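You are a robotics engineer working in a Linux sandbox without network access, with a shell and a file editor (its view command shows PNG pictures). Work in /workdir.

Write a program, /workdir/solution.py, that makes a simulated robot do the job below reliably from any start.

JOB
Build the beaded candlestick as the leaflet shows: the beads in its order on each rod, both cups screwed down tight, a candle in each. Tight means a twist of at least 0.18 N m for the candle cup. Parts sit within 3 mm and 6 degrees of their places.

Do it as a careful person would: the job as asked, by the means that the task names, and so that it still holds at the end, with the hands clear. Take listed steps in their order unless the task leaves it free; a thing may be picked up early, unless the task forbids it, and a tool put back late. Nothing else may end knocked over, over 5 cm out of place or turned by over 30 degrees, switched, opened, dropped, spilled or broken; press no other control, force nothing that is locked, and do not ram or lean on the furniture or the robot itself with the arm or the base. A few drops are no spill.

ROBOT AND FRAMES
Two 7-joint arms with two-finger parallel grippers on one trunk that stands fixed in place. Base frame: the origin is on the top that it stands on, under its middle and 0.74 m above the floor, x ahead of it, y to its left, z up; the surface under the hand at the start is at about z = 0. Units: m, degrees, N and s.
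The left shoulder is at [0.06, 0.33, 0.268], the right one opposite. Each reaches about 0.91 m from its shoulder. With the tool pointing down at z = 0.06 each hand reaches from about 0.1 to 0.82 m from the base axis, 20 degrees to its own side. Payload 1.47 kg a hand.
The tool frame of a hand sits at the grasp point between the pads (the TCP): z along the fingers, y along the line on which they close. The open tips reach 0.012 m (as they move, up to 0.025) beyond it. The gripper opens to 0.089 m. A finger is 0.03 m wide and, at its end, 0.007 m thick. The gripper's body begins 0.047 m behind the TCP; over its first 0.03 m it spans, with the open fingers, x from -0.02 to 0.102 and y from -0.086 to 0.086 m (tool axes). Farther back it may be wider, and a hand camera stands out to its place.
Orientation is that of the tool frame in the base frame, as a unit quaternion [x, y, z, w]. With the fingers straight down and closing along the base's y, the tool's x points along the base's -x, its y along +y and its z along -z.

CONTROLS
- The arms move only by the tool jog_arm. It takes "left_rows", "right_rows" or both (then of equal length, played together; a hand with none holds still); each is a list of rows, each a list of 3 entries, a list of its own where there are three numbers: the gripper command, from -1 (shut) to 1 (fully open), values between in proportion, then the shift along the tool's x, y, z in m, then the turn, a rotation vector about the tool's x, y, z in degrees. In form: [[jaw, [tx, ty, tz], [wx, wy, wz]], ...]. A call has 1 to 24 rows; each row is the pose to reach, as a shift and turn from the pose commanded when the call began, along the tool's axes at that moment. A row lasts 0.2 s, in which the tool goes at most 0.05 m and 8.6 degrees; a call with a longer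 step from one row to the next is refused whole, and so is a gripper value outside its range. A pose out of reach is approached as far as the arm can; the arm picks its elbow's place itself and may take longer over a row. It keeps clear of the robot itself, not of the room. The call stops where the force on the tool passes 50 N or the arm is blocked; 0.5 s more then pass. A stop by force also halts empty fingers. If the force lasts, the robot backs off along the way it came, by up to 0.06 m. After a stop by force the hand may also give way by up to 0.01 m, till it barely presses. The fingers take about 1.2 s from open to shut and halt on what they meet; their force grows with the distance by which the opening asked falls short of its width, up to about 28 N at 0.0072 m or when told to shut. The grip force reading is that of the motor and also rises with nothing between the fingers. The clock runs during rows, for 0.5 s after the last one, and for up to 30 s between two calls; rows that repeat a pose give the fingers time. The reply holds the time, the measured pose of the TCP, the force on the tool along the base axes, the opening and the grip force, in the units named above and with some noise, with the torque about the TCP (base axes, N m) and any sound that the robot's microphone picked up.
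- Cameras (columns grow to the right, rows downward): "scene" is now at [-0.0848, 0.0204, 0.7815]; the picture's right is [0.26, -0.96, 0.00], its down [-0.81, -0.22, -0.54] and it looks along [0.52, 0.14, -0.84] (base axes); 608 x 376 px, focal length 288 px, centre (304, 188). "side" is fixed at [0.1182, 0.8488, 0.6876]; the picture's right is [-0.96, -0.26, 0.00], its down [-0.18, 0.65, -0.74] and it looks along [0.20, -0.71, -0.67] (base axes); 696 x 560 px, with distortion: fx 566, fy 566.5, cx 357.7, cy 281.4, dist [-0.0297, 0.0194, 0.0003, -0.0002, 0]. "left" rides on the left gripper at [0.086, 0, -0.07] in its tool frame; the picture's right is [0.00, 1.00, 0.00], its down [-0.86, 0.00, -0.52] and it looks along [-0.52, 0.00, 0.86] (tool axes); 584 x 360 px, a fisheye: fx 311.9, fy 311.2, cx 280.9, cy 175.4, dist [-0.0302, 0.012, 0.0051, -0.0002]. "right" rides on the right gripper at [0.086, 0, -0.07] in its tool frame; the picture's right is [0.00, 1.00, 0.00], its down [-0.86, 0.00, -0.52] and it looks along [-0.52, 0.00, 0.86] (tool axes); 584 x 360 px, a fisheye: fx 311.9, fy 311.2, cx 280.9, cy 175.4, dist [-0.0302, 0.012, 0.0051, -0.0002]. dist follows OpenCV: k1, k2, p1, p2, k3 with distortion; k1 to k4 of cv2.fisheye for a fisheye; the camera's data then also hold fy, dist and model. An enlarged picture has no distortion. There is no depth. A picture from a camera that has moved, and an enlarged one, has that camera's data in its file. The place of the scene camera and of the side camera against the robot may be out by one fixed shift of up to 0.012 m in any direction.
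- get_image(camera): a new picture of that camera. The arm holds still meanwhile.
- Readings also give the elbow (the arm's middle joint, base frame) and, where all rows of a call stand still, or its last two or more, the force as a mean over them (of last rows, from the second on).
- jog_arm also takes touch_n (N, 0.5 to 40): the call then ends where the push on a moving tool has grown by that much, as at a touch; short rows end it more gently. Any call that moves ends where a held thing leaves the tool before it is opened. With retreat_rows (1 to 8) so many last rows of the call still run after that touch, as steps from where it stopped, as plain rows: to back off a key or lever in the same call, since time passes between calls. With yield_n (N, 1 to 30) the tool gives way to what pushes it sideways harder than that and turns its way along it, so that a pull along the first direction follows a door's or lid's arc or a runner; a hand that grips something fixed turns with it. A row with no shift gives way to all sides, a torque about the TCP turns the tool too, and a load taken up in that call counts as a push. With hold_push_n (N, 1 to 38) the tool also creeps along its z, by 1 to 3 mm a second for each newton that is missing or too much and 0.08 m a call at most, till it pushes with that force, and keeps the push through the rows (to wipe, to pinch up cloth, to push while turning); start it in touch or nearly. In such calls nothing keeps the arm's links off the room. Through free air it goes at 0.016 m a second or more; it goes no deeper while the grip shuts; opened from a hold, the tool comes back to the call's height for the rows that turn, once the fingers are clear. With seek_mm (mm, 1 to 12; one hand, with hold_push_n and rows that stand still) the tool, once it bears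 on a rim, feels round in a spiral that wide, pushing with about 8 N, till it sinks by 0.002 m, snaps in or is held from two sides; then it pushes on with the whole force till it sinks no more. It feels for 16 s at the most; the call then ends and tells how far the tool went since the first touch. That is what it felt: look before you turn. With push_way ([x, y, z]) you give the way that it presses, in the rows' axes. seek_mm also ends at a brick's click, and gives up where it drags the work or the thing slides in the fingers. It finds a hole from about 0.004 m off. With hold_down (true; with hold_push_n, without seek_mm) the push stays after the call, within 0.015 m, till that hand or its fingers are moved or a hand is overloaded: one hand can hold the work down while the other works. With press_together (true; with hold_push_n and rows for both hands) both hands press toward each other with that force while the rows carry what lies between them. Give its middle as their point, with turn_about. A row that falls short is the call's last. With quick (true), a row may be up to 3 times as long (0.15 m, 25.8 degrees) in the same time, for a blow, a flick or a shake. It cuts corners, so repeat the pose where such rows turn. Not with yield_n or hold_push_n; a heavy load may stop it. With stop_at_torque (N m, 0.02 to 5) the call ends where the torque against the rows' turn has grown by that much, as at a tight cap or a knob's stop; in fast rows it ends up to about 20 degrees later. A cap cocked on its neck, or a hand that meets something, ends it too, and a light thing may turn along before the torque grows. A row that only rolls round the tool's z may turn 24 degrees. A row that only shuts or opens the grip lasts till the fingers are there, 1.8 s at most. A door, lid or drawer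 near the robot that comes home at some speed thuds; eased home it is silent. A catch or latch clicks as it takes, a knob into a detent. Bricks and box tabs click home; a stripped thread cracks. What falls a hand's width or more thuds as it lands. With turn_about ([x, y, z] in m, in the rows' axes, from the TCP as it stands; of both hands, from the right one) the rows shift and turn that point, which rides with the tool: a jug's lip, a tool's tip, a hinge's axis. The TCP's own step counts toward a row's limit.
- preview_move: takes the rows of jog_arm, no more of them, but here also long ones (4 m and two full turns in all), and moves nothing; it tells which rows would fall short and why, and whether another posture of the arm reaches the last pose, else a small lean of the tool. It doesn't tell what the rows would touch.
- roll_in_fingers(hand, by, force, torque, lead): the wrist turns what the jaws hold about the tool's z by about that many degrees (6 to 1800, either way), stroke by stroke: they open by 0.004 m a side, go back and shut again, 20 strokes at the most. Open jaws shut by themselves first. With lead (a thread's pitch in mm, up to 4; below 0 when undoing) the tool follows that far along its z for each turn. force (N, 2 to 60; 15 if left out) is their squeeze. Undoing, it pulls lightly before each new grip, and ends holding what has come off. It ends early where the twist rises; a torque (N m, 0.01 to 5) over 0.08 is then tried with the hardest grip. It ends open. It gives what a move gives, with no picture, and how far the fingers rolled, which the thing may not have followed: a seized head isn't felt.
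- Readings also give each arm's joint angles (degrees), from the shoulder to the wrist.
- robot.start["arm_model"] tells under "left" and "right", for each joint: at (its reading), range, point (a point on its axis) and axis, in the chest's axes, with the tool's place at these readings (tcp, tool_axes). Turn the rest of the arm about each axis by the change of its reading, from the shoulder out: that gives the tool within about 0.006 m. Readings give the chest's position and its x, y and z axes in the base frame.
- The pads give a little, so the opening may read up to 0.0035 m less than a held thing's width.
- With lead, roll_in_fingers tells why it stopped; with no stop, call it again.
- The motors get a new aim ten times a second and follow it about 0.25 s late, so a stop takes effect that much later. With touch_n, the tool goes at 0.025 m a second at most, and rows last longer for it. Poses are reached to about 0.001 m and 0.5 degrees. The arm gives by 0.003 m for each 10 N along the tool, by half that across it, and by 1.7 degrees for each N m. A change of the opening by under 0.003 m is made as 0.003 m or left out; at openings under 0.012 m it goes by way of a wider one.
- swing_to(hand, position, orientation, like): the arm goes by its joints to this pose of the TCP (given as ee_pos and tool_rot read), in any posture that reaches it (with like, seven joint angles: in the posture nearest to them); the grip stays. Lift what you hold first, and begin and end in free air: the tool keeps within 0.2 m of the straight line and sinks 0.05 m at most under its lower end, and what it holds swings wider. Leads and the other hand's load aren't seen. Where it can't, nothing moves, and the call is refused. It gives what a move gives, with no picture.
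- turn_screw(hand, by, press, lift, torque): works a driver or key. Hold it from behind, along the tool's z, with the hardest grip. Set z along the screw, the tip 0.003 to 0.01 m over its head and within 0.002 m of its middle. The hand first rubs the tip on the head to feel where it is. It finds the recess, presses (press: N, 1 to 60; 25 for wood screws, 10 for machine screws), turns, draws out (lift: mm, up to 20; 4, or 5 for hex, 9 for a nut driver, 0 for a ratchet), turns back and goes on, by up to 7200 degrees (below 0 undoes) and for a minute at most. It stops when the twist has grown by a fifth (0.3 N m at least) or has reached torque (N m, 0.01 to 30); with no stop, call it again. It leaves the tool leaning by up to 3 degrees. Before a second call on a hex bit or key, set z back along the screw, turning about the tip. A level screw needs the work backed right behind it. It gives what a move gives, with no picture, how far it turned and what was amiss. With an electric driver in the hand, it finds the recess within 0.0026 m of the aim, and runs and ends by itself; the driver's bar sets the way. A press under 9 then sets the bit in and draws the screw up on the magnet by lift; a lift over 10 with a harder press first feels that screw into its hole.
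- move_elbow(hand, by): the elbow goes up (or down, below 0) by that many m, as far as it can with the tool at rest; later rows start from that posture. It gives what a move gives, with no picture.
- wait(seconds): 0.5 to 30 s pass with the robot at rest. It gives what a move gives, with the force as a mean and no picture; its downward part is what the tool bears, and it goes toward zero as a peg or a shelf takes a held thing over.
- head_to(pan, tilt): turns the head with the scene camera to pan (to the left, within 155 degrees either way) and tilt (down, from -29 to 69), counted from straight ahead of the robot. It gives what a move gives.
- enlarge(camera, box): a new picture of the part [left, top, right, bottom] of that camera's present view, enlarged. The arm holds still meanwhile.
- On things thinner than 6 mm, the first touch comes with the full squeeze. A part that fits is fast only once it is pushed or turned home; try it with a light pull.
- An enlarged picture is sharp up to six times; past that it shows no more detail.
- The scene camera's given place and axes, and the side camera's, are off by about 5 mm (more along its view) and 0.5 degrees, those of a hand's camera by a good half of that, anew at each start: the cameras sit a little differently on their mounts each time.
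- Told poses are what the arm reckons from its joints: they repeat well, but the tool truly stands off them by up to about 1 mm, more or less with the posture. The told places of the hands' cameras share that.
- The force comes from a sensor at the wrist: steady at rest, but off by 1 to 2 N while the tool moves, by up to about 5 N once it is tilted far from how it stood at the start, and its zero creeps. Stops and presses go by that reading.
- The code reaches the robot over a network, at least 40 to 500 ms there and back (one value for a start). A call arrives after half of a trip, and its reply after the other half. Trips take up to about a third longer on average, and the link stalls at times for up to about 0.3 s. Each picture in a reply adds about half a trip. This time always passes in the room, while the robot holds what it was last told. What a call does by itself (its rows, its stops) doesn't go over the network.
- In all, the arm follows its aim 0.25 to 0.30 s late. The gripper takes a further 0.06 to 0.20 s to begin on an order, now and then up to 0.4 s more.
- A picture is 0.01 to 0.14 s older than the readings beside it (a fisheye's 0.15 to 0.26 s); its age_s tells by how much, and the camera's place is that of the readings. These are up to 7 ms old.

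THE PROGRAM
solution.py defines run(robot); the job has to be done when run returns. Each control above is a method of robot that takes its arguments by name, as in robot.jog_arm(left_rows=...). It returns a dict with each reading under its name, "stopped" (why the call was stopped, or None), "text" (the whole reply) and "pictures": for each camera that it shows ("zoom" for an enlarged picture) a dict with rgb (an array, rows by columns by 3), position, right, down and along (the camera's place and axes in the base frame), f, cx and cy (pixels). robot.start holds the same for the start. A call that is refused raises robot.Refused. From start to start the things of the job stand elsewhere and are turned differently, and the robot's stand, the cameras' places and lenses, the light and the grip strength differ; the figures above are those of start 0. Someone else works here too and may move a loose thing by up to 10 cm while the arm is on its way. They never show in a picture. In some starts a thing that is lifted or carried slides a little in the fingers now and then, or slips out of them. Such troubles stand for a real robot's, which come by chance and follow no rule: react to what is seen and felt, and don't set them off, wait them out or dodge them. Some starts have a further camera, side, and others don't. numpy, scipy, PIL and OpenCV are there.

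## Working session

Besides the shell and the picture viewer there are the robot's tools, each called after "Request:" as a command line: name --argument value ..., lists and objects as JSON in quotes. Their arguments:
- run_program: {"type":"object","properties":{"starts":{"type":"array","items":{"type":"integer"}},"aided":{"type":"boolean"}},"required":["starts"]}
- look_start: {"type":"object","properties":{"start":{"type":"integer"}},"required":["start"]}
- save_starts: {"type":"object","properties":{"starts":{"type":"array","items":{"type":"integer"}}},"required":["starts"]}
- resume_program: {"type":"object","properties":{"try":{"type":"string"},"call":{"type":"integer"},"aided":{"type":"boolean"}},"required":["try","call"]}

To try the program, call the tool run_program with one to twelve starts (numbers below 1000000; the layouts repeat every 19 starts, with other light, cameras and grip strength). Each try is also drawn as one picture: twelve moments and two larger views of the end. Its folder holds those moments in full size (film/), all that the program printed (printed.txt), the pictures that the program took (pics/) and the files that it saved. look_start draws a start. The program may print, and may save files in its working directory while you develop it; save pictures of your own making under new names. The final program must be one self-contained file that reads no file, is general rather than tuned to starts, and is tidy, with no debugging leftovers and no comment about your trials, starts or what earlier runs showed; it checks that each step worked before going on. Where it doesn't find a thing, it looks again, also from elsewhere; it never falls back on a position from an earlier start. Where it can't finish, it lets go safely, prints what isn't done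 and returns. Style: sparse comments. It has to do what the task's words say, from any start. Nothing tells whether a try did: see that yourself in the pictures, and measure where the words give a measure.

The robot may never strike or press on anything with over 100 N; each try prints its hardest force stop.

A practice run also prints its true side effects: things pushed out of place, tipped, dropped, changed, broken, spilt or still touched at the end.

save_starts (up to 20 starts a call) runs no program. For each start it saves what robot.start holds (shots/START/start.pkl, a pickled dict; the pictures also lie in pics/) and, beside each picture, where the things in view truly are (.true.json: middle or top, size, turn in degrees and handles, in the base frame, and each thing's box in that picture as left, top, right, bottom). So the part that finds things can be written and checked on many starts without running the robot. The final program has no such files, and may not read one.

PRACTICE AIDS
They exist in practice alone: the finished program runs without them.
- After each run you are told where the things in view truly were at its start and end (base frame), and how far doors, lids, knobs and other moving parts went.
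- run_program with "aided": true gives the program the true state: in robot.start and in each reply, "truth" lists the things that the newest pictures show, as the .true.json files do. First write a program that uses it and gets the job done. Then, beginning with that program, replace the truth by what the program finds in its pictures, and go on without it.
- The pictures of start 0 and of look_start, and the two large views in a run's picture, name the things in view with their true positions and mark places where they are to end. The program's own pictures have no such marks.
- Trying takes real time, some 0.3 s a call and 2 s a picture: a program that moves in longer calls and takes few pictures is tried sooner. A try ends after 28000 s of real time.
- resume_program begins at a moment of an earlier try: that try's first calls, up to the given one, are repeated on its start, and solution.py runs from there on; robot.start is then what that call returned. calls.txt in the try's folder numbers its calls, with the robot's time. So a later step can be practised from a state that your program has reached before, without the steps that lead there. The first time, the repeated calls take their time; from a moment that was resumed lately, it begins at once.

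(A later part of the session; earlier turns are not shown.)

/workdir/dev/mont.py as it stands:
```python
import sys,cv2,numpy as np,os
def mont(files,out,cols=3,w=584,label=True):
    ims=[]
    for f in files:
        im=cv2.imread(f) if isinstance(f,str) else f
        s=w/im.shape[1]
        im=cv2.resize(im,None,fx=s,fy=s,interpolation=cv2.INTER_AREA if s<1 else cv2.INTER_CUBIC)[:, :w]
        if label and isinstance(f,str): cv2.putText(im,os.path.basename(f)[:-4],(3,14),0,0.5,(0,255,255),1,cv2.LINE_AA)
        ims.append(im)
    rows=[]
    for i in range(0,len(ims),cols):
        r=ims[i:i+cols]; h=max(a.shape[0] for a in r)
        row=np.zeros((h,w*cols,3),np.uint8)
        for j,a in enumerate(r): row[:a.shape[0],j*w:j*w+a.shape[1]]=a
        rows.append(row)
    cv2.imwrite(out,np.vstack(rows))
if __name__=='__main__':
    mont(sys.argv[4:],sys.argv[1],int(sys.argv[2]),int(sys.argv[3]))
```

```bash
cd /workdir; sed -n 1,260p src/70_job.py
```

```text
# ---------------------------------------------------------------- the job

STATIONS = {"left": (0.62, 0.52, 0.42, 0.32, 0.22, 0.12), "right": (0.02, -0.08, -0.18, -0.28, -0.36)}
TILES = ([85, 0, 290, 205], [272, 0, 477, 205])
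TIGHT_TWIST, SEATING_TWIST, MOST_TWIST = 0.21, 0.26, 0.3


class Lost(Trouble):
    """Something isn't where it was last seen."""


class Job:
    def __init__(self, robot):
        self.rig, self.world = Rig(robot), None
        self.held, self.calibrated = dict.fromkeys(HANDS), set()

    # getting about

    def space(self, hand, things=None, other_arm=None):
        return Space(hand, self.world.room, self.world.slabs, self.world.things() if things is None else things,
                     self.rig.balls(other(hand)) if other_arm is None else other_arm)

    def spaces(self, but=None, spare=0.0):
        """Each arm's free space while the other one rests, and under None that of a hand alone."""
        things = self.world.things(but)
        spaces = {hand: self.space(hand, things, whole_arm_balls(other(hand), REST[other(hand)], FULL_OPEN) + (0, 0, 0, spare))
                  for hand in HANDS}
        return {**spaces, None: self.space("left", things, np.zeros((0, 4)))}

    def boxes(self, hand):
        return self.held[hand].boxes if self.held[hand] else hand_boxes(self.rig.width(hand))

    def near(self):
        return {hand: self.rig.joints(hand) for hand in HANDS}

    def swing(self, hand, q):
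        self.rig.swing(self.space(hand), self.world.headroom(), q, self.boxes(hand))

    def go(self, hand, poses):
        """Swings to the best of some (place, axes, cost)."""
        space, boxes, options = self.space(hand), self.boxes(hand), []
        for p, R, extra in poses:
            if space.hand_gap(np.array([p]), R, boxes)[0] > 0.01:
                q, cost = ranked_postures(space, p, R, boxes, self.rig.joints(hand))
                options += list(zip(cost[:1] + extra, q))
        for _, q in sorted(options, key=lambda option: option[0])[:4]:
            with suppress(Trouble):
                return self.swing(hand, q)
        raise Trouble(f"the {hand} hand finds no way")

    def park(self, hand):
        if np.abs(self.rig.joints(hand) - REST[hand]).max() > 0.15:
            try:
                self.swing(hand, REST[hand])
            except Trouble:
                self.swing(hand, REST[hand])

    def is_clear(self, space, waypoints, R):
        """Whether hand and arm get through straight moves from here."""
        hand, boxes = space.hand, self.boxes(space.hand)
        q, (at, R0) = self.rig.joints(hand), self.rig.aim[hand]
        ends = np.array([at, waypoints[-1]])
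        tight = np.maximum(space.hand_gap(ends, np.array([R0, R]), boxes), (-1, 0)) - 0.001
        for p in waypoints:
            line = np.linspace(at, p, int(np.linalg.norm(p - at) / 0.008) + 2)[1:]
            need = (tight + 0.1 * np.maximum(np.linalg.norm(line[:, None] - ends, axis=2) - 0.015, 0)).min(1)
            if (space.hand_gap(line, R, boxes) < np.minimum(need, 0.007)).any():
                return False
            at, (q, share) = p, follow_line(space, q, p, R, boxes)
            if share < 1:
                return False
        return True

    def way_to(self, space, p, R):
        """Waypoints to a place nearby, straight or over what is between; or None."""
        at = self.rig.aim[space.hand][0]
        arches = [[np.r_[at[:2], z], np.r_[p[:2], z], p] for z in max(at[2], p[2]) + np.array([0, 0.04, 0.1])]
        return next((way for way in [[p]] + arches if self.is_clear(space, way, R)), None)

    def feel_along(self, hand, way, R, touch_n=6):
        for p in way:
            stop = self.rig.line(hand, p, R, touch_n=touch_n)
            self.check_hold(hand)
            if stop:
                raise (Trouble if stop == FELL_SHORT else Lost)(f"the {hand} hand was stopped: {stop}")

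    def travel(self, approach, places, R):
        """Takes a hand to the first of the places that it has a way to, if need be by its approach's posture."""
        hand = approach.hand
        for afresh in (False, True):
            if afresh:
                self.rise(hand)
                self.swing(hand, approach.q)
            for p in places:
                way = self.way_to(self.space(hand), p, R)
                if way:
                    return self.feel_along(hand, way, R)
        raise Trouble("no clear line for the hand")

    def rise(self, hand):
        """Lifts a hand till it is above the rods, or as far as it gets: straight up, or aslant away from the robot."""
        (p, R), boxes, space = self.rig.aim[hand], self.boxes(hand), self.space(hand)
        height = self.world.stand.top + 0.02 - p[2] - (box_corners(boxes) @ R[2]).min()
        if height < 0.005:
            return
        first, ways = p + min(0.012, height) * UP, []
        q = follow_line(space, self.rig.joints(hand), first, R, boxes)[0]
        for slant in (0, 0.4, 1, 2):
            line = first + np.outer(np.arange(0, max(p[2] + height - first[2], 0) + 0.005, 0.005), away_from_robot(p, slant))
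            gap = space.hand_gap(line, R, boxes, 0.01)
            last = line[np.cumprod(gap > min(gap[0] - 0.002, 0.003)).sum() - 1]
            last = first + follow_line(space, q, last, R, boxes)[1] * (last - first)
            ways.append((last[2] - 0.01 * slant, [first, last] if slant else [last]))
        for place in max(ways, key=lambda way: way[0])[1]:
            stop = self.rig.line(hand, place, touch_n=12)
            self.check_hold(hand)
            if stop and stop != FELL_SHORT:
                raise Lost(f"the {hand} hand caught on something")

    def check_hold(self, hand):
        hold = self.held[hand]
        if hold and ("left the tool" in str(self.rig.state.get("stopped"))
                     or self.rig.width(hand) < 0.6 * min(2 * hold.kind.radius, hold.kind.height)):
            self.held[hand] = None
            self.rig.grip(hand, 2 * (hold.kind.radius + FINGER_PLAY))
            raise Lost(f"the {hold.kind.name} slipped out of the fingers")

    # looking

    def peek(self, hand, bases, R, targets, before=()):
        """Moves to where the targets show, near one of the bases and away from earlier views, and takes a picture."""
        ring = np.vstack([(0, 0, 0), circles([(r, 0) for r in (0.02, 0.033, 0.046, 0.06, 0.075)], 12)[0]])
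        places, hold, space = (np.array(bases)[:, None] + ring).reshape(-1, 3), self.held[hand], self.space(hand)
        balls = hold.balls if hold else ()
        cost = 8 * np.linalg.norm(places - bases[0], axis=1) - 4 * visible_share(places, R, self.boxes(hand), balls, targets)
        for view in before:
            middle = targets.mean(0)
            cost += 0.08 * np.maximum(20 - angle_between(unit(places + R @ MOUNT_AT - middle), unit(view.at - middle)), 0)
        cost[space.hand_gap(places, R, self.boxes(hand)) < 0.007] = np.inf
        for i in np.argsort(cost)[:min(30, np.isfinite(cost).sum())]:
            way = self.way_to(space, places[i], R)
            if way:
                self.feel_along(hand, way, R)
                p, R = self.rig.pose(hand)
                shown = targets.mean(0) + 0.01 * CORNERS + (targets - targets.mean(0))[:, None]
                return self.rig.look(hand, np.vstack([shown.reshape(-1, 3)] + ([p + hold.hull @ R.T] if hold else [])))
        raise Trouble("no place to look from")

    def side_view(self, hand, at, yaw):
        """A picture of a place from above the rods, looking roughly toward a yaw."""
        self.park(other(hand))
        drop, poses = self.world.stand.top + 0.12 - at[2], []
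        for turn, tilt in product(range(-60, 60, 20), (10, 0)):
            R = tool_down(yaw + turn, tilt)
            sight = R @ MOUNT_AXES[2]
            poses.append((at + sight * drop / sight[2] - R @ MOUNT_AT, R, 0.01 * abs(turn)))
        self.go(hand, poses)
        return self.rig.look(hand, at + 0.045 * CORNERS)

    def read_room(self):
        views = []
        for pan, tilt in ((8, 60), (-10, 52), (25, 52)):
            self.rig.call("head_to", pan=pan, tilt=tilt)
            views.append(self.rig.enlarge("scene", [60, 40, 548, 342]))
            side = side_wall(views)
            back = side and back_wall(views, side)
            if back:
                leaflet = find_leaflet(views, np.array([back - 0.235, side + 0.687, 0]), (0.07, 0.11), 0.004)
                return Room(side + 0.015, back, *leaflet)
        raise Trouble("the walls weren't found")

    def measure_wall(self):
        """The right elbow works close to the side wall, so the right hand has a closer look at it."""
        room = self.world.room
        self.go("right", [((0.33, -0.28, 0.42) - R @ MOUNT_AT, R, abs(turn) * 0.03) for turn in range(-30, 31, 15)
                          for R in [tool_down(turn - 90, -16)]])
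        wall = side_wall([self.rig.enlarge("right", [90, 0, 470, 200])])
        if wall and abs(wall - room.side_wall) < 0.05:
            room.side_wall = wall + 0.003

    def calibrate(self, hand):
        rig, views = self.rig, []
        for opening, sides in ((FULL_OPEN, (1, -1)), (0.03, (0,))):
            width = rig.grip(hand, opening)
            p, R = rig.pose(hand)
            for side in sides:
                middle = (0, side * (width / 2 + 0.003), tip_reach(width) - 0.016)
                views.append(rig.look(hand, p + (middle + CORNERS * (0.013, 0.022, 0.013)) @ R.T))
        offset, share = mount_error(views)
        if share > 0.3:
            rig.offset[hand] = offset
            self.calibrated.add(hand)

    def tiles(self, hand, sway):
        """Pictures of one hand's half of the table from above."""
        views = []
        for i, y in enumerate(STATIONS[hand]):
            camera = np.array([0.31 + 0.05 * (-1) ** (i + sway), y + 0.02 * math.sin(2 * sway), 0.38])
            with suppress(Trouble):
                self.go(hand, [(camera - R @ MOUNT_AT, R, abs(turn) * 0.03)
                               for yaw, turn in product((90, -90), range(-30, 31, 15)) for R in [tool_down(yaw + turn, -16)]])
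                if hand not in self.calibrated:
                    self.calibrate(hand)
                if not self.held[hand] and self.rig.opening[hand] < FULL_OPEN:
                    self.rig.grip(hand, FULL_OPEN)
                views += [self.rig.enlarge(hand, box) for box in TILES]
        if not views:
            raise Trouble(f"the {hand} hand can't look at the table")
        self.rig.grey[hand] = table_tone(views)
        for view in views:
            view.grey = np.r_[np.median(tones(view.rgb[::8, ::8])[..., 0]), self.rig.grey[hand][1:]]
        return [view.without(1.15 * self.held[hand].hull) for view in views] if self.held[hand] else views

    def survey(self):
        world, room, views = self.world, self.world.room, []
        for hand in HANDS:
            self.park(other(hand))
            views += self.tiles(hand, world.surveys)
        self.park("right")
        room.leaflet, room.leaflet_yaw = find_leaflet(views, room.leaflet, (0.03, 0.03), 0.003)
        for view in views:
            view.hide_room(room)
        world.read(views, [hold.kind for hold in self.held.values() if hold])
        world.surveys += 1

    # taking parts

    def choose(self, parts, rod):
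        """The grasp and approach for one of the parts, fit for putting it on the rod unless that is None."""
        stand = self.world.stand
        placer = None if rod is None else Placer(stand, rod, self.spaces(spare=0.006), self.near(), 0.002)
        styles, found = [(stand.top + 0.025, 0.5, FINGER_PLAY, 0.001), (0.11, 1.2, FINGER_PLAY, 0.001),
                         (0.11, 0, 0.0025, -0.0015), (0.08, 1.2, 0.0025, -0.0015)], []
        for style in styles:
            found += filter(None, [choose_grasp(parts, self.spaces, self.near(), Style(placer, *style))])
            if found and not found[-1][0].part.failed:
                break
        return min(found, key=lambda best: best[0].cost, default=None)

    def pick(self, grasp, down):
        rig, world, hand, part = self.rig, self.world, down.hand, grasp.part
        kind, style = part.kind, grasp.style
        self.park(other(hand))
        rig.grip(hand, grasp.widths[1] + 2 * style.play)
        self.swing(hand, down.q)
        views, targets = [], part.at + kind.hull[::5] @ frame_on(part.axis).T
        for _ in range(2):
            views.append(self.peek(hand, grasp.p + np.outer((0.055, 0.085, 0.12, 0.17), grasp.lift), grasp.R, targets, views))
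        seen = locate_closely(part, views, world.slabs)
        note("seen", kind.name, seen.at, seen.axis, "d", (seen.at - part.at) * 1000, "edges %.2f colour %.2f" % (seen.edges, seen.colour))
        if seen.score < 0.3:
            world.vacant.append(part)
            raise Lost(f"the {kind.name} isn't where it was")
        # A small shift is the survey's own error, which the neighbours share.
        close = np.linalg.norm((seen.at - part.at)[:2]) < 0.004
        shifted = settled(seen, world.slabs, np.r_[(part if close else seen).at[:2], seen.at[2]])
        shift = np.clip(seen.at - shifted.at, (-1, -1, -0.001), (1, 1, 0.0003))
        shifted.failed, shifted.seen_closely = part.failed, True
```

```bash
cd /workdir; cat src/00_head.py; cat src/30_view.py; sed -n 120,200p src/20_space.py
```

```text
"""Builds the beaded candlestick: finds the parts with the hand cameras, threads them onto the two rods in the
leaflet's order, screws each cup down while the other hand holds the base, and stands a candle in each cup."""

import copy
import math
import re
from collections import namedtuple
from contextlib import suppress
from functools import cache, reduce
from itertools import product

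import cv2
import numpy as np
from scipy.spatial.transform import Rotation



# ---------------------------------------------------------------- pictures

MOUNT_AT = np.array([0.0864, 0.0, -0.0703])
MOUNT_AXES = unit([[0, 1, 0], [-0.856, 0, -0.517], [-0.517, 0, 0.856]])
FISHEYE_SIZE = (584, 360)


def sample(image, uv, nearest=False):
    flat = np.clip(uv, -9, 9999).astype(np.float32).reshape(-1, 2)
    count = len(flat)
    grid = np.concatenate([flat, np.zeros((-count % 512 or 512, 2), np.float32)]).reshape(-1, 512, 2)
    values = cv2.remap(image, grid, None, cv2.INTER_NEAREST if nearest else cv2.INTER_LINEAR)
    return values.reshape(grid.shape[0] * 512, -1)[:count].reshape(uv.shape[:-1] + image.shape[2:])


def tones(rgb):
    """Log brightness, redness and yellowness."""
    r, g, b = np.moveaxis(np.log(np.asarray(rgb, np.float32) + 10), -1, 0)
    return np.stack([(r + g + b) / 3, r - g, g - b], -1)


def contrast(image, blur):
    """The colour gradient's structure tensor, scaled to the height of a step."""
    image = image * np.float32([1, 1.3, 1]) * 2.5 * math.hypot(blur, 1)
    gx, gy = (cv2.Sobel(image, -1, *order, scale=1 / 8) for order in ((1, 0), (0, 1)))
    return np.dstack([(gx * gx).sum(2), (gx * gy).sum(2), (gy * gy).sum(2)])


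class View:
    """An enlarged picture with its camera; offset is the camera's true shift and turn in its own axes."""

    def __init__(self, picture, offset=np.zeros(6)):
        self.rgb = np.ascontiguousarray(picture["rgb"])
        self.f, self.middle = picture["f"], np.array([picture["cx"], picture["cy"]])
        told_at = np.array(picture["position"], float)
        told_axes = Rotation.from_matrix([picture["right"], picture["down"], picture["along"]]).as_matrix()
        self.at, self.axes = told_at + offset[:3] @ told_axes, Rotation.from_rotvec(offset[3:]).as_matrix().T @ told_axes
        self.tool_axes = Rotation.from_matrix(told_axes.T @ MOUNT_AXES).as_matrix()
        self.tool_at = told_at - self.tool_axes @ MOUNT_AT
        self.open = np.ones(self.rgb.shape[:2], np.uint8)
        self.grey = np.array([np.median(tones(self.rgb[::8, ::8])[..., 0]), 0.03, 0.04])
        self.cache = {}

    def in_hand(self, hide=True):
        """The same picture with its camera placed in the tool's frame."""
        view = copy.copy(self)
        view.at, view.axes = (self.at - self.tool_at) @ self.tool_axes, self.axes @ self.tool_axes
        view.open = self.open if hide else np.ones_like(self.open)
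        return view

    def without(self, local):
        """The same picture with the hull of some points of the tool's frame hidden."""
        view = copy.copy(self)
        view.open = self.open.copy()
        view.hide(self.tool_at + local @ self.tool_axes.T)
        return view

    def project(self, points):
        c = (points - self.at) @ self.axes.T
        return self.middle + self.f * c[..., :2] / np.maximum(c[..., 2:], 1e-4)

    def scale(self, point):
        """Pixels for each metre at a point."""
        return self.f / max((point - self.at) @ self.axes[2], 0.02)

    def shows(self, points):
        return sample(self.open, self.project(points), True) > 0

    def hide(self, points):
        ahead = (points - self.at) @ self.axes[2] > 0.015
        if ahead.sum() > 2:
            hull = cv2.convexHull(np.clip(self.project(points[ahead]), -2e4, 2e4).astype(np.int32))
            cv2.fillConvexPoly(self.open, hull, 0)

    def hide_balls(self, balls):
        shell = unit(np.array([(x, y, z) for x in (-1, 0, 1) for y in (-1, 0, 1) for z in (-1, 0, 1) if x or y or z]))
        for ball in balls:
            if np.linalg.norm(ball[:3] - self.at) > ball[3] + 0.03:
                self.hide(ball[:3] + 1.05 * ball[3] * shell)

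    def hide_room(self, room):
        side, rise = (0, room.LEAFLET_HALF + 0.004, 0), room.LEAFLET_RISE
        corners = np.array([np.multiply(s, side) + c for s in (1, -1) for c in ((-0.004, 0, 0), rise, rise * (1.1, 0, 0))])
        solids = [room.leaflet + corners @ about(2, room.leaflet_yaw).T,
                  np.array([(x, room.side_wall + 0.01, z) for x in (-0.1, 0.8) for z in (0, 0.5)]),
                  np.array([(room.back_wall - 0.01, y, z) for y in (-0.6, 0.9) for z in (0, 0.5)])]
        for solid in solids:
            self.hide(np.linspace(solid[:, None], solid, 24).reshape(-1, 3))

    def hide_hand(self, width, margin=0.0007):
        for middle, half in list(zip(*hand_boxes(width)))[:11]:
            self.hide(self.tool_at + (middle + CORNERS * (half + margin)) @ self.tool_axes.T)

    def filtered(self, effect, blur, uv):
        """The picture's tones or contrast at some pixels. They are kept coarse, to spare memory."""
        step = max(int(blur / 1.1), 1)
        if (effect, blur) not in self.cache:
            values = cv2.GaussianBlur(tones(self.rgb), (0, 0), blur)
            values = (effect(values, blur) if effect else values)[::step, ::step]
            self.cache[effect, blur] = np.int16(np.clip(np.round(5000 * values), -32767, 32767))
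        return sample(self.cache[effect, blur], uv / step) / np.float32(5000)

    def tones(self, points, blur):
        return self.filtered(None, blur, self.project(points))

    def normals(self, points, ways):
        uv = self.project(points)
        along = unit(self.project(points + 1e-4 * ways) - uv)
        return uv, along[..., ::-1] * (-1, 1)

    def edge(self, uv, normal, blur):
        """How strong an edge lies across the normals at these pixels."""
        xx, xy, yy = np.moveaxis(self.filtered(contrast, blur, uv), -1, 0)
        nx, ny = np.float32(normal[..., 0]), np.float32(normal[..., 1])
        across = np.maximum(xx * nx * nx + 2 * xy * nx * ny + yy * ny * ny, 0)
        return np.maximum(np.sqrt(across) - np.sqrt(np.maximum(xx + yy - across, 0)), 0)

    def blur_for(self, point, size):
        return min((1.0, 1.5, 2.2, 3.3, 5.0, 7.5, 11.0), key=lambda b: abs(math.log(b / (size * self.scale(point)))))


def edge_support(views, outline_for, size):
    """For n guesses, the mean edge strength (0 to 1) along their outlines, and how many views' worth of them show."""
    total, seen = 0.0, 0.0
    for view in views:
        points, ways = outline_for(view)
        uv, normal = view.normals(points, ways)
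        strength = view.edge(uv, normal, view.blur_for(points.reshape(-1, 3)[0], size))
        shown = sample(view.open, uv, True)
        total = total + (shown * strength ** 2 / (strength ** 2 + 0.12 ** 2)).mean(-1)
        seen = seen + shown.mean(-1)
    return total / (seen + 0.15), seen


def nearest_edges(view, points, ways, reach):
    """Pixels, normals, signed steps to the best edge within reach (m), and the trust in each."""
    uv, normal = view.normals(points, ways)
    middle = points.mean(0)
    blur = view.blur_for(middle, reach / 4)
    pixels = max(reach * view.scale(middle), 2.0)
    steps = np.linspace(-pixels, pixels, 2 * int(min(1.5 * pixels / blur, 12)) + 5)
    line = uv[:, None] + steps[:, None] * normal[:, None]
    strength = view.edge(line, normal[:, None], blur)
    peak = (strength[:, 1:-1] >= strength[:, :-2]) & (strength[:, 1:-1] >= strength[:, 2:])
    trust = strength[:, 1:-1] ** 2 / (strength[:, 1:-1] ** 2 + 0.1 ** 2) * peak
    best = (trust * strength[:, 1:-1] ** 0.15 * np.exp(-(steps[1:-1] / pixels) ** 2)).argmax(1)
    rows = np.arange(len(uv))
    a, b, c = (strength[rows, best + k] for k in range(3))
    step = steps[best + 1] + np.clip((c - a) / np.maximum(4 * b - 2 * a - 2 * c, 1e-6), -1, 1) * (steps[1] - steps[0])
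    shown = sample(view.open, line, True)[rows, best + 1] * sample(view.open, uv, True)
    return uv, normal, step, trust[rows, best] * shown


class Fit:
    """The pose near at, R in which outline_for(view, at, R) lies on the views' edges.

    spread is the expected error of the shift (m) and turn (radians) along frame's axes, slack how far each view may
    be off across and along its sight, and reaches how far each round looks for edges. The search begins at start.
    share is how much of the outline found an edge.
    """

    def __init__(self, views, outline_for, at, R, spread, reaches, slack=(1e-5, 1e-5), frame=np.eye(3), start=None):
        self.at, self.R = at if start is None else start, R
        views = [view for view in views if view.shows(outline_for(view, self.at, R)[0]).any()] or views[:1]
        spread = np.r_[spread, np.tile((slack[0], slack[0], slack[1]), len(views))]
        sights = [frame_on(unit(at - view.at)) for view in views]
        x = np.r_[(self.at - at) @ frame, np.zeros(len(spread) - 3)]
        for reach in reaches:
            rows, misses, trusts, seen = [], [], [], 0
            for k, view in enumerate(views):
                points, ways = outline_for(view, self.at, self.R)
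                lever, own = points - self.at, slice(6 + 3 * k, 9 + 3 * k)
                points = points + sights[k] @ x[own]
                uv, normal, step, trust = nearest_edges(view, points, ways, reach)
                depth = np.maximum((points - view.at) @ view.axes[2], 0.02)[:, None]
                across = normal @ view.axes[:2]
                across = across - view.axes[2] * (across * (points - view.at)).sum(1)[:, None] / depth
                row = np.zeros((len(uv), len(x)))
                row[:, :6], row[:, own] = np.hstack([across @ frame, np.cross(lever, across) @ frame]), across @ sights[k]
                noise = np.maximum(reach / 2.5, 0.7 * depth / view.f)
                rows.append(row / noise)
                misses.append(step * (depth / noise)[:, 0] / view.f)
                trusts.append(trust)
                seen += sample(view.open, uv, True).sum()
            A, miss, trust = np.vstack(rows), np.concatenate(misses), np.concatenate(trusts)
            weight = trust / (1 + miss ** 2)
            for _ in range(4):
                H = A.T @ (A * weight[:, None]) + np.diag(spread ** -2.0)
                change = np.linalg.solve(H, A.T @ (weight * miss) - x / spread ** 2)
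                weight = trust / (1 + (miss - A @ change) ** 2) ** 2
            x = x + change
            self.at, self.R = at + frame @ x[:3], Rotation.from_rotvec(frame @ x[3:6]).as_matrix() @ R
        self.share = (trust * (np.abs(miss - A @ change) < 1.3)).sum() / (seen + 10)
        self.shifts = [(view, sight @ x[6 + 3 * k:9 + 3 * k]) for k, (view, sight) in enumerate(zip(views, sights))]


def segments(ends, spacing):
    """Points along line segments, and the segments' directions."""
    counts = [int(np.linalg.norm(b - a) / spacing) + 2 for a, b in ends]
    return (np.vstack([np.linspace(a, b, n) for (a, b), n in zip(ends, counts)]),
            np.repeat(unit(ends[:, 1] - ends[:, 0]), counts, 0))


def finger_outline(width):
    """Edges of both fingers that stand out against the table, in the tool's frame."""
    edges = 0.001 * np.array([
        [(-11, 0, -1.05), (10, 0, -1.05)], [(-14.7, 0, -5), (-14.7, 0, -34)], [(13.8, 3, 0.15), (13.8, 6, 0.15)],
        [(15.77, 6.92, -3), (15.77, 6.92, -9)], [(7.8, 13.86, -13), (7.8, 13.86, -26)],
    ]) + (0, width / 2, tip_reach(width))
    return segments(np.vstack([edges, edges * (1, -1, 1)]), 0.0012)


def mount_error(views):
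    """How a hand's camera truly sits on its mount, from pictures of the fingers; and the share of edges found."""
    views = [view.in_hand(hide=False) for view in views]
    shifts = np.mgrid[-0.007:0.0071:0.0007, -0.007:0.0071:0.0007, -0.012:0.0121:0.002].reshape(3, -1).T @ MOUNT_AXES

    def placed(view, at, R):
        points, ways = finger_outline(view.width)
        return at + (points - MOUNT_AT) @ R.T, ways @ R.T

    support, _ = edge_support(views, lambda view: placed(view, MOUNT_AT + shifts[:, None], np.eye(3)), 0.0005)
    fit = Fit(views, placed, MOUNT_AT + shifts[support.argmax()], np.eye(3), [0.003] * 3 + [0.004] * 3,
              (0.0015, 0.001, 0.0006, 0.0004, 0.0003))
    turn = Rotation.from_matrix(fit.R.T).as_rotvec()
    return np.r_[MOUNT_AXES @ fit.R.T @ (MOUNT_AT - fit.at), MOUNT_AXES @ turn], fit.share
    def world(self, xy, z):
        xy = self.middle + np.asarray(xy) @ about(2, self.yaw)[:2, :2].T
        return np.concatenate([xy, np.full(xy.shape[:-1] + (1,), z)], -1)

    def outside(self, points):
        return box_distance(np.moveaxis(self.local(points), -1, 0), (0, 0), self.half)

    def gap(self, points, wider=0.0):
        a, b = self.outside(points) - wider, points[..., 2] - self.top
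        return np.hypot(np.maximum(a, 0), np.maximum(b, 0)) + np.minimum(np.maximum(a, b), 0)

    def rim(self, spacing):
        """Points along the top's edges, and the edges' directions."""
        corners = self.world(self.half * [(1, 1), (-1, 1), (-1, -1), (1, -1)], self.top)
        points, ways = [], []
        for a, b in zip(corners, np.roll(corners, -1, 0)):
            t = np.linspace(0, 1, int(np.linalg.norm(b - a) / spacing) + 1, endpoint=False)[:, None]
            points.append(a + t * (b - a))
            ways.append(unit(b - a) + 0 * t)
        return np.vstack(points), np.vstack(ways)


class Room:
    """The walls, the shelf over the back of the table and the leaflet's stand, placed by its front edge's middle."""

    SHELF_DEPTH, SHELF_Z = 0.265, 0.645
    LEAFLET_HALF, LEAFLET_RISE = 0.209, np.array([0.152, 0, 0.268])

    def __init__(self, side_wall, back_wall, leaflet, leaflet_yaw=0.0):
        self.side_wall, self.back_wall = side_wall, back_wall
        self.leaflet, self.leaflet_yaw = np.array(leaflet), leaflet_yaw

    def leaflet_gap(self, points):
        x, y, z = np.moveaxis((points - self.leaflet) @ about(2, self.leaflet_yaw), -1, 0)
        back, _, up = unit(self.LEAFLET_RISE)
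        return np.maximum(np.maximum(z * back - x * up, z - self.LEAFLET_RISE[2]), np.abs(y) - self.LEAFLET_HALF)

    def gap(self, points):
        x, y, z = np.moveaxis(points, -1, 0)
        shelf = np.maximum(self.back_wall - self.SHELF_DEPTH - x, self.SHELF_Z - z)
        brackets = np.maximum(self.back_wall - 0.04 - x, 0.45 - z)
        far_end = np.maximum(self.side_wall + 1.25 - y, z - 0.12)
        return np.minimum.reduce([y - self.side_wall, self.back_wall - x, shelf, brackets, far_end,
                                  self.leaflet_gap(points)])


class Space:
    """What one arm has to keep clear of."""

    def __init__(self, hand, room, slabs, things, other_arm):
        self.hand, self.room, self.slabs, self.things = hand, room, slabs, things
        self.robot = np.vstack([TRUNK_BALLS, other_arm])
        self.solid = np.vstack([things, self.robot + (0, 0, 0, 0.006)])
        self.guarded = np.vstack([GUARDED_POSTS, other_arm + (0, 0, 0, 0.02)])
        own = np.hypot(*(self.robot[:, :2] - SHOULDER[hand][:2]).T) < 0.09
        self.foreign = self.robot[~(own & (self.robot[:, 2] < 0.2))]
        tall = things[things[:, 2] + things[:, 3] > 0.05]
        self.tall = tall[np.unique(np.round(tall[:, :3] / 0.012), axis=0, return_index=True)[1]]

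    def ground_gap(self, points):
        return np.min([points[..., 2]] + [slab.gap(points, 0.0015) for slab in self.slabs], 0)

    def hand_gap(self, p, R, boxes, sink=0.0):
        """Gap between the hand at n poses and everything but its own arm; the ground counts as lower by sink."""
        corners = p[:, None] + box_corners(boxes) @ np.swapaxes(R, -1, -2)
        gap = np.minimum(self.ground_gap(corners) + sink, self.room.gap(corners) - 0.005).min(1)
        low, high, R = corners.min(1), corners.max(1), np.broadcast_to(R, (len(p), 3, 3))
        for start, (balls, spare) in product(range(0, len(p), 24), ((self.solid, 0), (self.guarded, 0.007))):
            part, reach = slice(start, start + 24), balls[:, 3:] + 0.03
            near = ((balls[:, :3] + reach > low[part].min(0)) & (balls[:, :3] - reach < high[part].max(0))).all(1)
            apart = boxes_to_balls(p[part], R[part], boxes, balls[near])
            gap[part] = np.minimum(gap[part], apart + spare * np.sign(apart))
        return np.minimum(gap, 0.03)

    def arm_gap(self, q, boxes):
        """Gap between the links at n postures and everything, the arm's own hand included."""
        origins, axes = link_frames(self.hand, q)
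        balls = arm_balls(self.hand, origins, axes)
        moving, far = balls[:, BALL_LINK >= 1], balls[:, BALL_LINK >= 3]
        # Near the ends of their ranges the last joint and the elbow make the robot shift the elbow by itself.
        drift = 0.09 * np.maximum(np.abs(q[:, 6]) - 2.6, 0) + 0.11 * np.maximum(q[:, 3] - 2.84, 0)
```

```bash
cd /workdir; python3 -c "
import sys; sys.path.insert(0,'dev')
import cv2
from mont import mont
ims=[cv2.imread(f'runs/039_start116/pics/{n}.png') for n in ('000_scene','002_zoom','004_zoom','007_zoom')]
print([i.shape for i in ims])
import numpy as np
ims=[cv2.resize(i,(900,int(900*i.shape[0]/i.shape[1]))) for i in ims]
h=max(i.shape[0] for i in ims)
ims=[cv2.copyMakeBorder(i,0,h-i.shape[0],0,0,0) for i in ims]
cv2.imwrite('view/m.png',np.vstack([np.hstack(ims[:2]),np.hstack(ims[2:])]))
"
```

```text
[(376, 608, 3), (376, 608, 3), (376, 608, 3), (376, 608, 3)]
```

View /workdir/view/m.png

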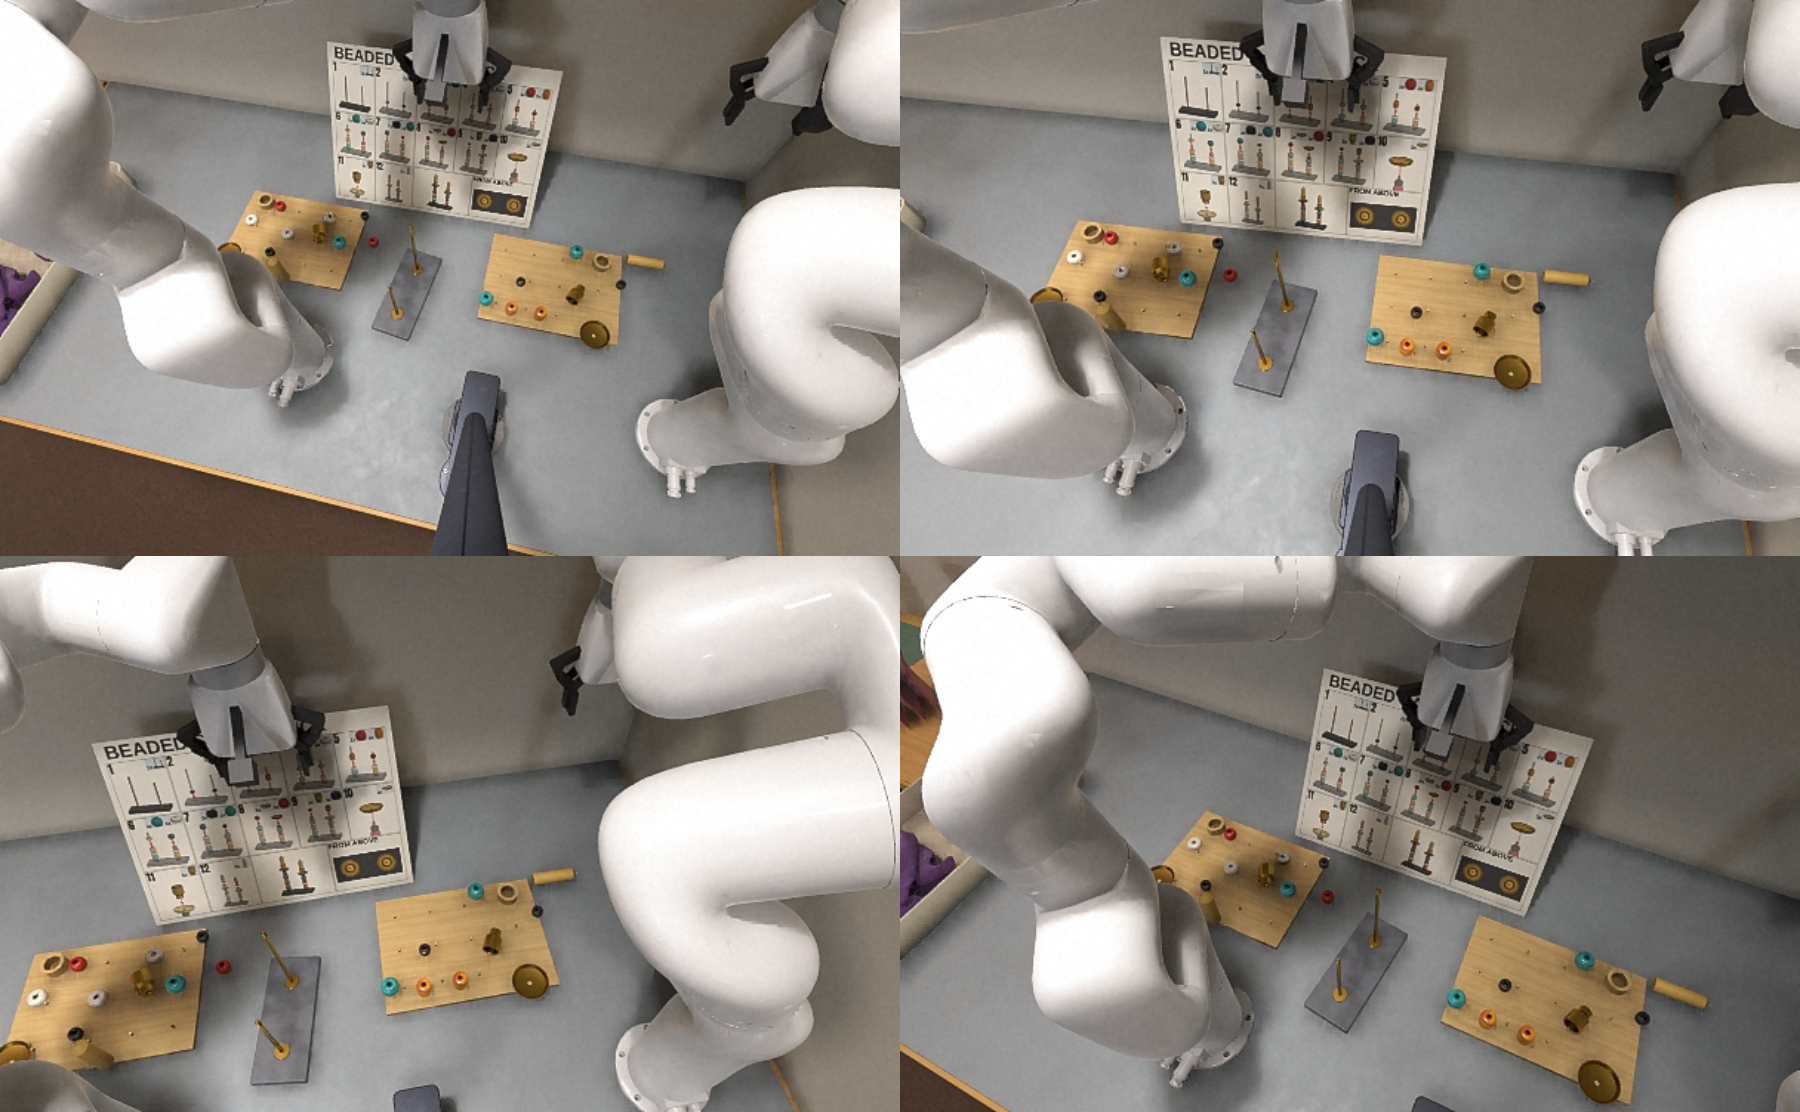

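```bash
cd /workdir; sed -n 1,110p src/45_find.py; cat src/50_rig.py
```

```text
# ---------------------------------------------------------------- finding things

BOARD_HALF, BOARD_TOP = (0.095, 0.13), 0.009
PLATE_HALF, PLATE_TOP = (0.09, 0.0375), 0.014
END_FOR_END = 0.0035  # how far a candle's middle is misjudged when its ends are mistaken
CELL = 0.0025
TABLE = np.moveaxis(np.mgrid[0.02:0.62:CELL, -0.5:0.74:CELL, 0:1][..., 0], 0, -1)


def grid(span, step):
    """Level shifts up to a span."""
    count = int(span / step)
    return step * np.mgrid[-count:count + 1, -count:count + 1, 0:1].reshape(3, -1).T


def wall_place(views, across, along, axis):
    """Where the grey top gives way to a warmer wall, or None."""
    points = np.zeros((len(across), len(along), 3))
    points[..., axis], points[..., 1 - axis] = across[:, None], along
    values = np.hstack([np.where(v.shows(points), v.tones(points, 1.0)[..., 1:].sum(-1), np.nan) for v in views])
    known = np.isfinite(values).sum(1) > 8
    if known.sum() < 24:
        return None
    rise = np.convolve(np.nanmedian(values[known], 1), np.repeat([1, -1], 10) / 10, "valid")
    return across[known][rise.argmax() + 10] if rise.max() > 0.03 else None


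def side_wall(views):
    return wall_place(views, np.arange(-0.38, -0.68, -0.002), np.arange(0.2, 0.55, 0.004), 1)


def back_wall(views, side):
    return wall_place(views, np.arange(0.5, 0.86, 0.002), np.r_[side + 0.05:side + 0.36:0.004, 0.56:0.72:0.004], 0)


def find_leaflet(views, near, span, step):
    """The middle and yaw of the leaflet's front edge, by the paper being brighter than what lies round it."""
    side, rise = np.array([0, Room.LEAFLET_HALF, 0]), 0.6 * Room.LEAFLET_RISE
    points, ways = segments(np.array([(side + rise, side), (side, -side), (-side, rise - side)]), 0.012)
    inward = 0.8 * step * np.cross(unit(np.cross(rise, side)), ways)
    shifts = np.mgrid[-span[0]:span[0]:step, -span[1]:span[1]:step, 0:1].reshape(3, -1).T
    views = [view for view in views if view.shows(near + points).any()]
    found = []
    for yaw in np.radians(np.arange(-8, 8.1, 1.0)):
        pairs = near + shifts[:, None, None] + np.array([points + inward, points - inward]) @ about(2, yaw).T
        total, seen = 0.0, 8
        for view in views:
            shown, bright = view.shows(pairs).all(1), view.tones(pairs, 1.5)[..., 0]
            total, seen = total + (shown * np.tanh(5 * (bright[:, 0] - bright[:, 1]))).sum(1), seen + shown.sum(1)
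        score = total / seen - 1.2 * np.linalg.norm(shifts, axis=1) - 0.3 * abs(yaw)
        found.append((score.max(), near + shifts[score.argmax()], yaw))
    return max(found, key=lambda guess: guess[0])[1:]


def level_map(views, z, value):
    """The mean over the views of value(view, points) on the table's grid at heights z, and how many views show each cell."""
    points = TABLE + np.multiply.outer(z + 0 * TABLE[..., 0], UP)
    total, seen = np.zeros(TABLE.shape[:2], complex), np.zeros(TABLE.shape[:2])
    for view in views:
        shown = view.shows(points)
        if shown.any():
            total[shown] += value(view, points[shown])
            seen += shown
    return total / np.maximum(seen, 1), seen


def slab_guesses(views, half, top, taken, count):
    """The best places for a flat box's outline, by edges that don't belong to the slabs already taken."""
    def lines(view, points):
        blur = view.blur_for(view.at * (1, 1, 0), 0.001)
        strengths = [view.edge(*view.normals(points, about(2, a)[:, 0]), blur) for a in np.arange(4) * np.pi / 4]
        field = np.dot(np.transpose(strengths), (1, 1j, -1, -1j))
        return field / (np.abs(field) + 0.06)

    field, _ = level_map(views, top, lines)
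    for slab in taken:
        field[slab.outside(TABLE) < 0.006] = 0
    reach = int(np.hypot(*half) / CELL) + 2
    yaws, scores = np.radians(np.arange(-90, 90, 2.0)), []
    for yaw in yaws:
        points, ways = Slab((0, 0), yaw, half, top).rim(CELL / 2)
        kernel = np.zeros((2 * reach + 1,) * 2, np.float32)
        lengthwise = np.round((ways @ about(2, yaw))[:, 0] ** 2) * 2 - 1
        np.add.at(kernel, tuple(np.round(points[:, :2] / CELL).astype(int).T + reach), lengthwise)
        aligned = np.float32((field * np.exp(-2j * yaw)).real)
        scores.append(cv2.filter2D(aligned, -1, kernel / len(points), borderType=cv2.BORDER_CONSTANT))
    scores, slabs = np.array(scores), []
    for _ in range(count):
        k, i, j = np.unravel_index(scores.argmax(), scores.shape)
        slabs.append(fit_slab(views, Slab(TABLE[i, j, :2], yaws[k], half, top), (0.003, 0.002, 0.0012)))
        slabs[-1].score = scores[k, i, j]
        scores[:, slabs[-1].outside(TABLE) < 0.6 * min(half)] = 0
    return slabs


def fit_slab(views, slab, reaches):
    points, ways = Slab((0, 0), 0, slab.half, slab.top).rim(0.004)

    def outline(view, at, R):
        rim = at + points @ R.T
        facing = (np.cross(ways, UP) @ R.T * (view.at - rim)).sum(1) > 0
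        return rim - np.outer(facing, slab.top * UP), ways @ R.T

    fit = Fit(views, outline, np.r_[slab.middle, 0], about(2, slab.yaw), (0.004, 0.004, 1e-4, 1e-4, 1e-4, 0.04),
              reaches, (0.0005, 0.001))
    return Slab(fit.at[:2], math.atan2(fit.R[1, 0], fit.R[0, 0]), slab.half, slab.top)




# ---------------------------------------------------------------- moving and looking

HANDS = ("left", "right")
FELL_SHORT = "the arm fell short"


class Trouble(Exception):
    """A step didn't work; the caller looks again and tries another way."""


def other(hand):
    return HANDS[hand == "left"]


class Rig:
    """The robot, with the poses and openings that it was last told."""

    def __init__(self, robot):
        self.robot, self.state = robot, robot.start
        self.aim = {hand: self.pose(hand) for hand in HANDS}
        self.opening = {hand: self.width(hand) for hand in HANDS}
        self.offset = {camera: np.zeros(6) for camera in HANDS + ("scene",)}
        self.grey, self.rng = {}, np.random.default_rng(0)

    def call(self, name, **arguments):
        try:
            reply = getattr(self.robot, name)(**arguments)
        except self.robot.Refused as refusal:
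            raise Trouble(f"{name} was refused: {refusal}") from None
        if "left_ee_pos" in reply:
            self.state = reply
        return reply

    def pose(self, hand):
        return np.array(self.state[hand + "_ee_pos"]), Rotation.from_quat(self.state[hand + "_tool_rot"]).as_matrix()

    def joints(self, hand):
        return np.radians(self.state[hand + "_joint angles"])

    def width(self, hand):
        return self.state[hand + "_gripper_width"]

    def force(self, hand):
        return np.array(self.state[hand + "_contact_force"])

    def twist(self, hand):
        return self.state[hand + "_wrist_torque"][2]

    def balls(self, hand):
        return whole_arm_balls(hand, self.joints(hand), self.width(hand))

    def jaw(self, hand):
        return float(np.clip(2 * self.opening[hand] / FULL_OPEN - 1, -1, 1))

    def grip(self, hand, opening):
        self.opening[hand] = min(opening, FULL_OPEN)
        self.call("jog_arm", **{hand + "_rows": [[self.jaw(hand), [0, 0, 0], [0, 0, 0]]] * 2})
        return self.width(hand)

    def line(self, hand, p, R=None, speed=0.15, **options):
        """A straight move of the tool; returns why it was stopped, or None."""
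        R = self.aim[hand][1] if R is None else R
        while True:
            p0, R0 = self.aim[hand]
            shift, turn = R0.T @ (p - p0), Rotation.from_matrix(R0.T @ R).as_rotvec(degrees=True)
            count = int(max(np.linalg.norm(shift) / (0.2 * speed), np.linalg.norm(turn) / 7.5)) + 1
            shares = [min(i / count, 1) for i in range(1, min(count + 1, 24) + 1)]
            rows = [[self.jaw(hand), (shift * s).tolist(), (turn * s).tolist()] for s in shares]
            reply = self.call("jog_arm", **{hand + "_rows": rows}, **options)
            share = shares[-1]
            self.aim[hand] = p0 + share * (p - p0), R0 @ Rotation.from_rotvec(turn * share, degrees=True).as_matrix()
            missed = np.linalg.norm(self.pose(hand)[0] - self.aim[hand][0]) > 0.005
            if reply["stopped"] or missed:
                self.aim[hand] = self.pose(hand)
                return reply["stopped"] or FELL_SHORT
            if share == 1:
                return None

    def swing(self, space, headroom, goal, boxes):
        hand = space.hand
        route = joint_route(space, headroom, self.joints(hand), goal, boxes, self.rng)
        if route is None:
            raise Trouble("no clear way for the arm")
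        legs = list(zip(route, route[1:]))
        while legs:
            a, b = legs.pop(0)
            origins, axes = link_frames(hand, np.linspace(a, b, 9))
            tcp, R, halves = origins[6], axes[6][-1], [(a, (a + b) / 2), ((a + b) / 2, b)]
            bow = np.linalg.norm(tcp - np.linspace(tcp[0], tcp[-1], 9), axis=1).max()
            sag = tcp[[0, -1], 2].min() - tcp[:, 2].min()
            # Long legs that turn a held thing over may be taken by a detour, which doesn't mind the room.
            tumble = angle_between(axes[6][:, 2], axes[6][0, 2]).max() * (self.opening[hand] == 0)
            if bow > 0.08 or sag > 0.02 or tumble > 30:
                legs[:0] = halves
                continue
            try:
                stop = self.call("swing_to", hand=hand, position=tcp[-1].tolist(), like=np.degrees(b).tolist(),
                                 orientation=Rotation.from_matrix(R).as_quat().tolist())["stopped"]
                self.aim[hand] = tcp[-1], R
            except Trouble:
                if np.abs(b - a).max() > 0.3:
                    legs[:0] = halves
                    continue
                stop = self.line(hand, tcp[-1], R)
            elbows = link_frames(hand, np.array([b, self.joints(hand)]))[0][2]
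            if stop or np.linalg.norm(elbows[0] - elbows[1]) > 0.04 or abs(self.joints(hand)[5] - b[5]) > 0.3:
                self.aim[hand] = self.pose(hand)
                raise Trouble(f"the swing went astray: {stop}")

    def enlarge(self, camera, box):
        reply = self.call("enlarge", camera=camera, box=[int(round(edge)) for edge in box])
        view = View(reply["pictures"]["zoom"], self.offset[camera])
        view.grey = self.grey.get(camera, view.grey)
        view.hide_balls(TRUNK_BALLS - (0, 0, 0, 0.003))
        for hand in HANDS:
            view.hide_balls(self.balls(hand)[:(BALL_LINK <= 4).sum() if hand == camera else None])
        if camera in HANDS:
            view.width = self.width(camera)
            view.hide_hand(view.width)
        return view

    def look(self, hand, points):
        """An enlarged picture that takes in the points."""
        p, R = self.pose(hand)
        pixels = fisheye_pixel((points - p) @ R)
        half = max(np.ptp(pixels, axis=0).max() / 2 + 12, 48)
        middle = np.clip((pixels.min(0) + pixels.max(0)) / 2, 12, np.subtract(FISHEYE_SIZE, 12))
        return self.enlarge(hand, np.r_[np.maximum(middle - half, 0), np.minimum(middle + half, FISHEYE_SIZE)])


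def fisheye_pixel(local):
    """Where points of the tool's frame show in the hand's camera."""
    c = (local - MOUNT_AT) @ MOUNT_AXES.T
    angle = np.arctan2(np.hypot(c[..., :1], c[..., 1:2]), c[..., 2:])
    return (281, 175) + 312 * angle * (1 - 0.025 * angle ** 2) * unit(c[..., :2])
```

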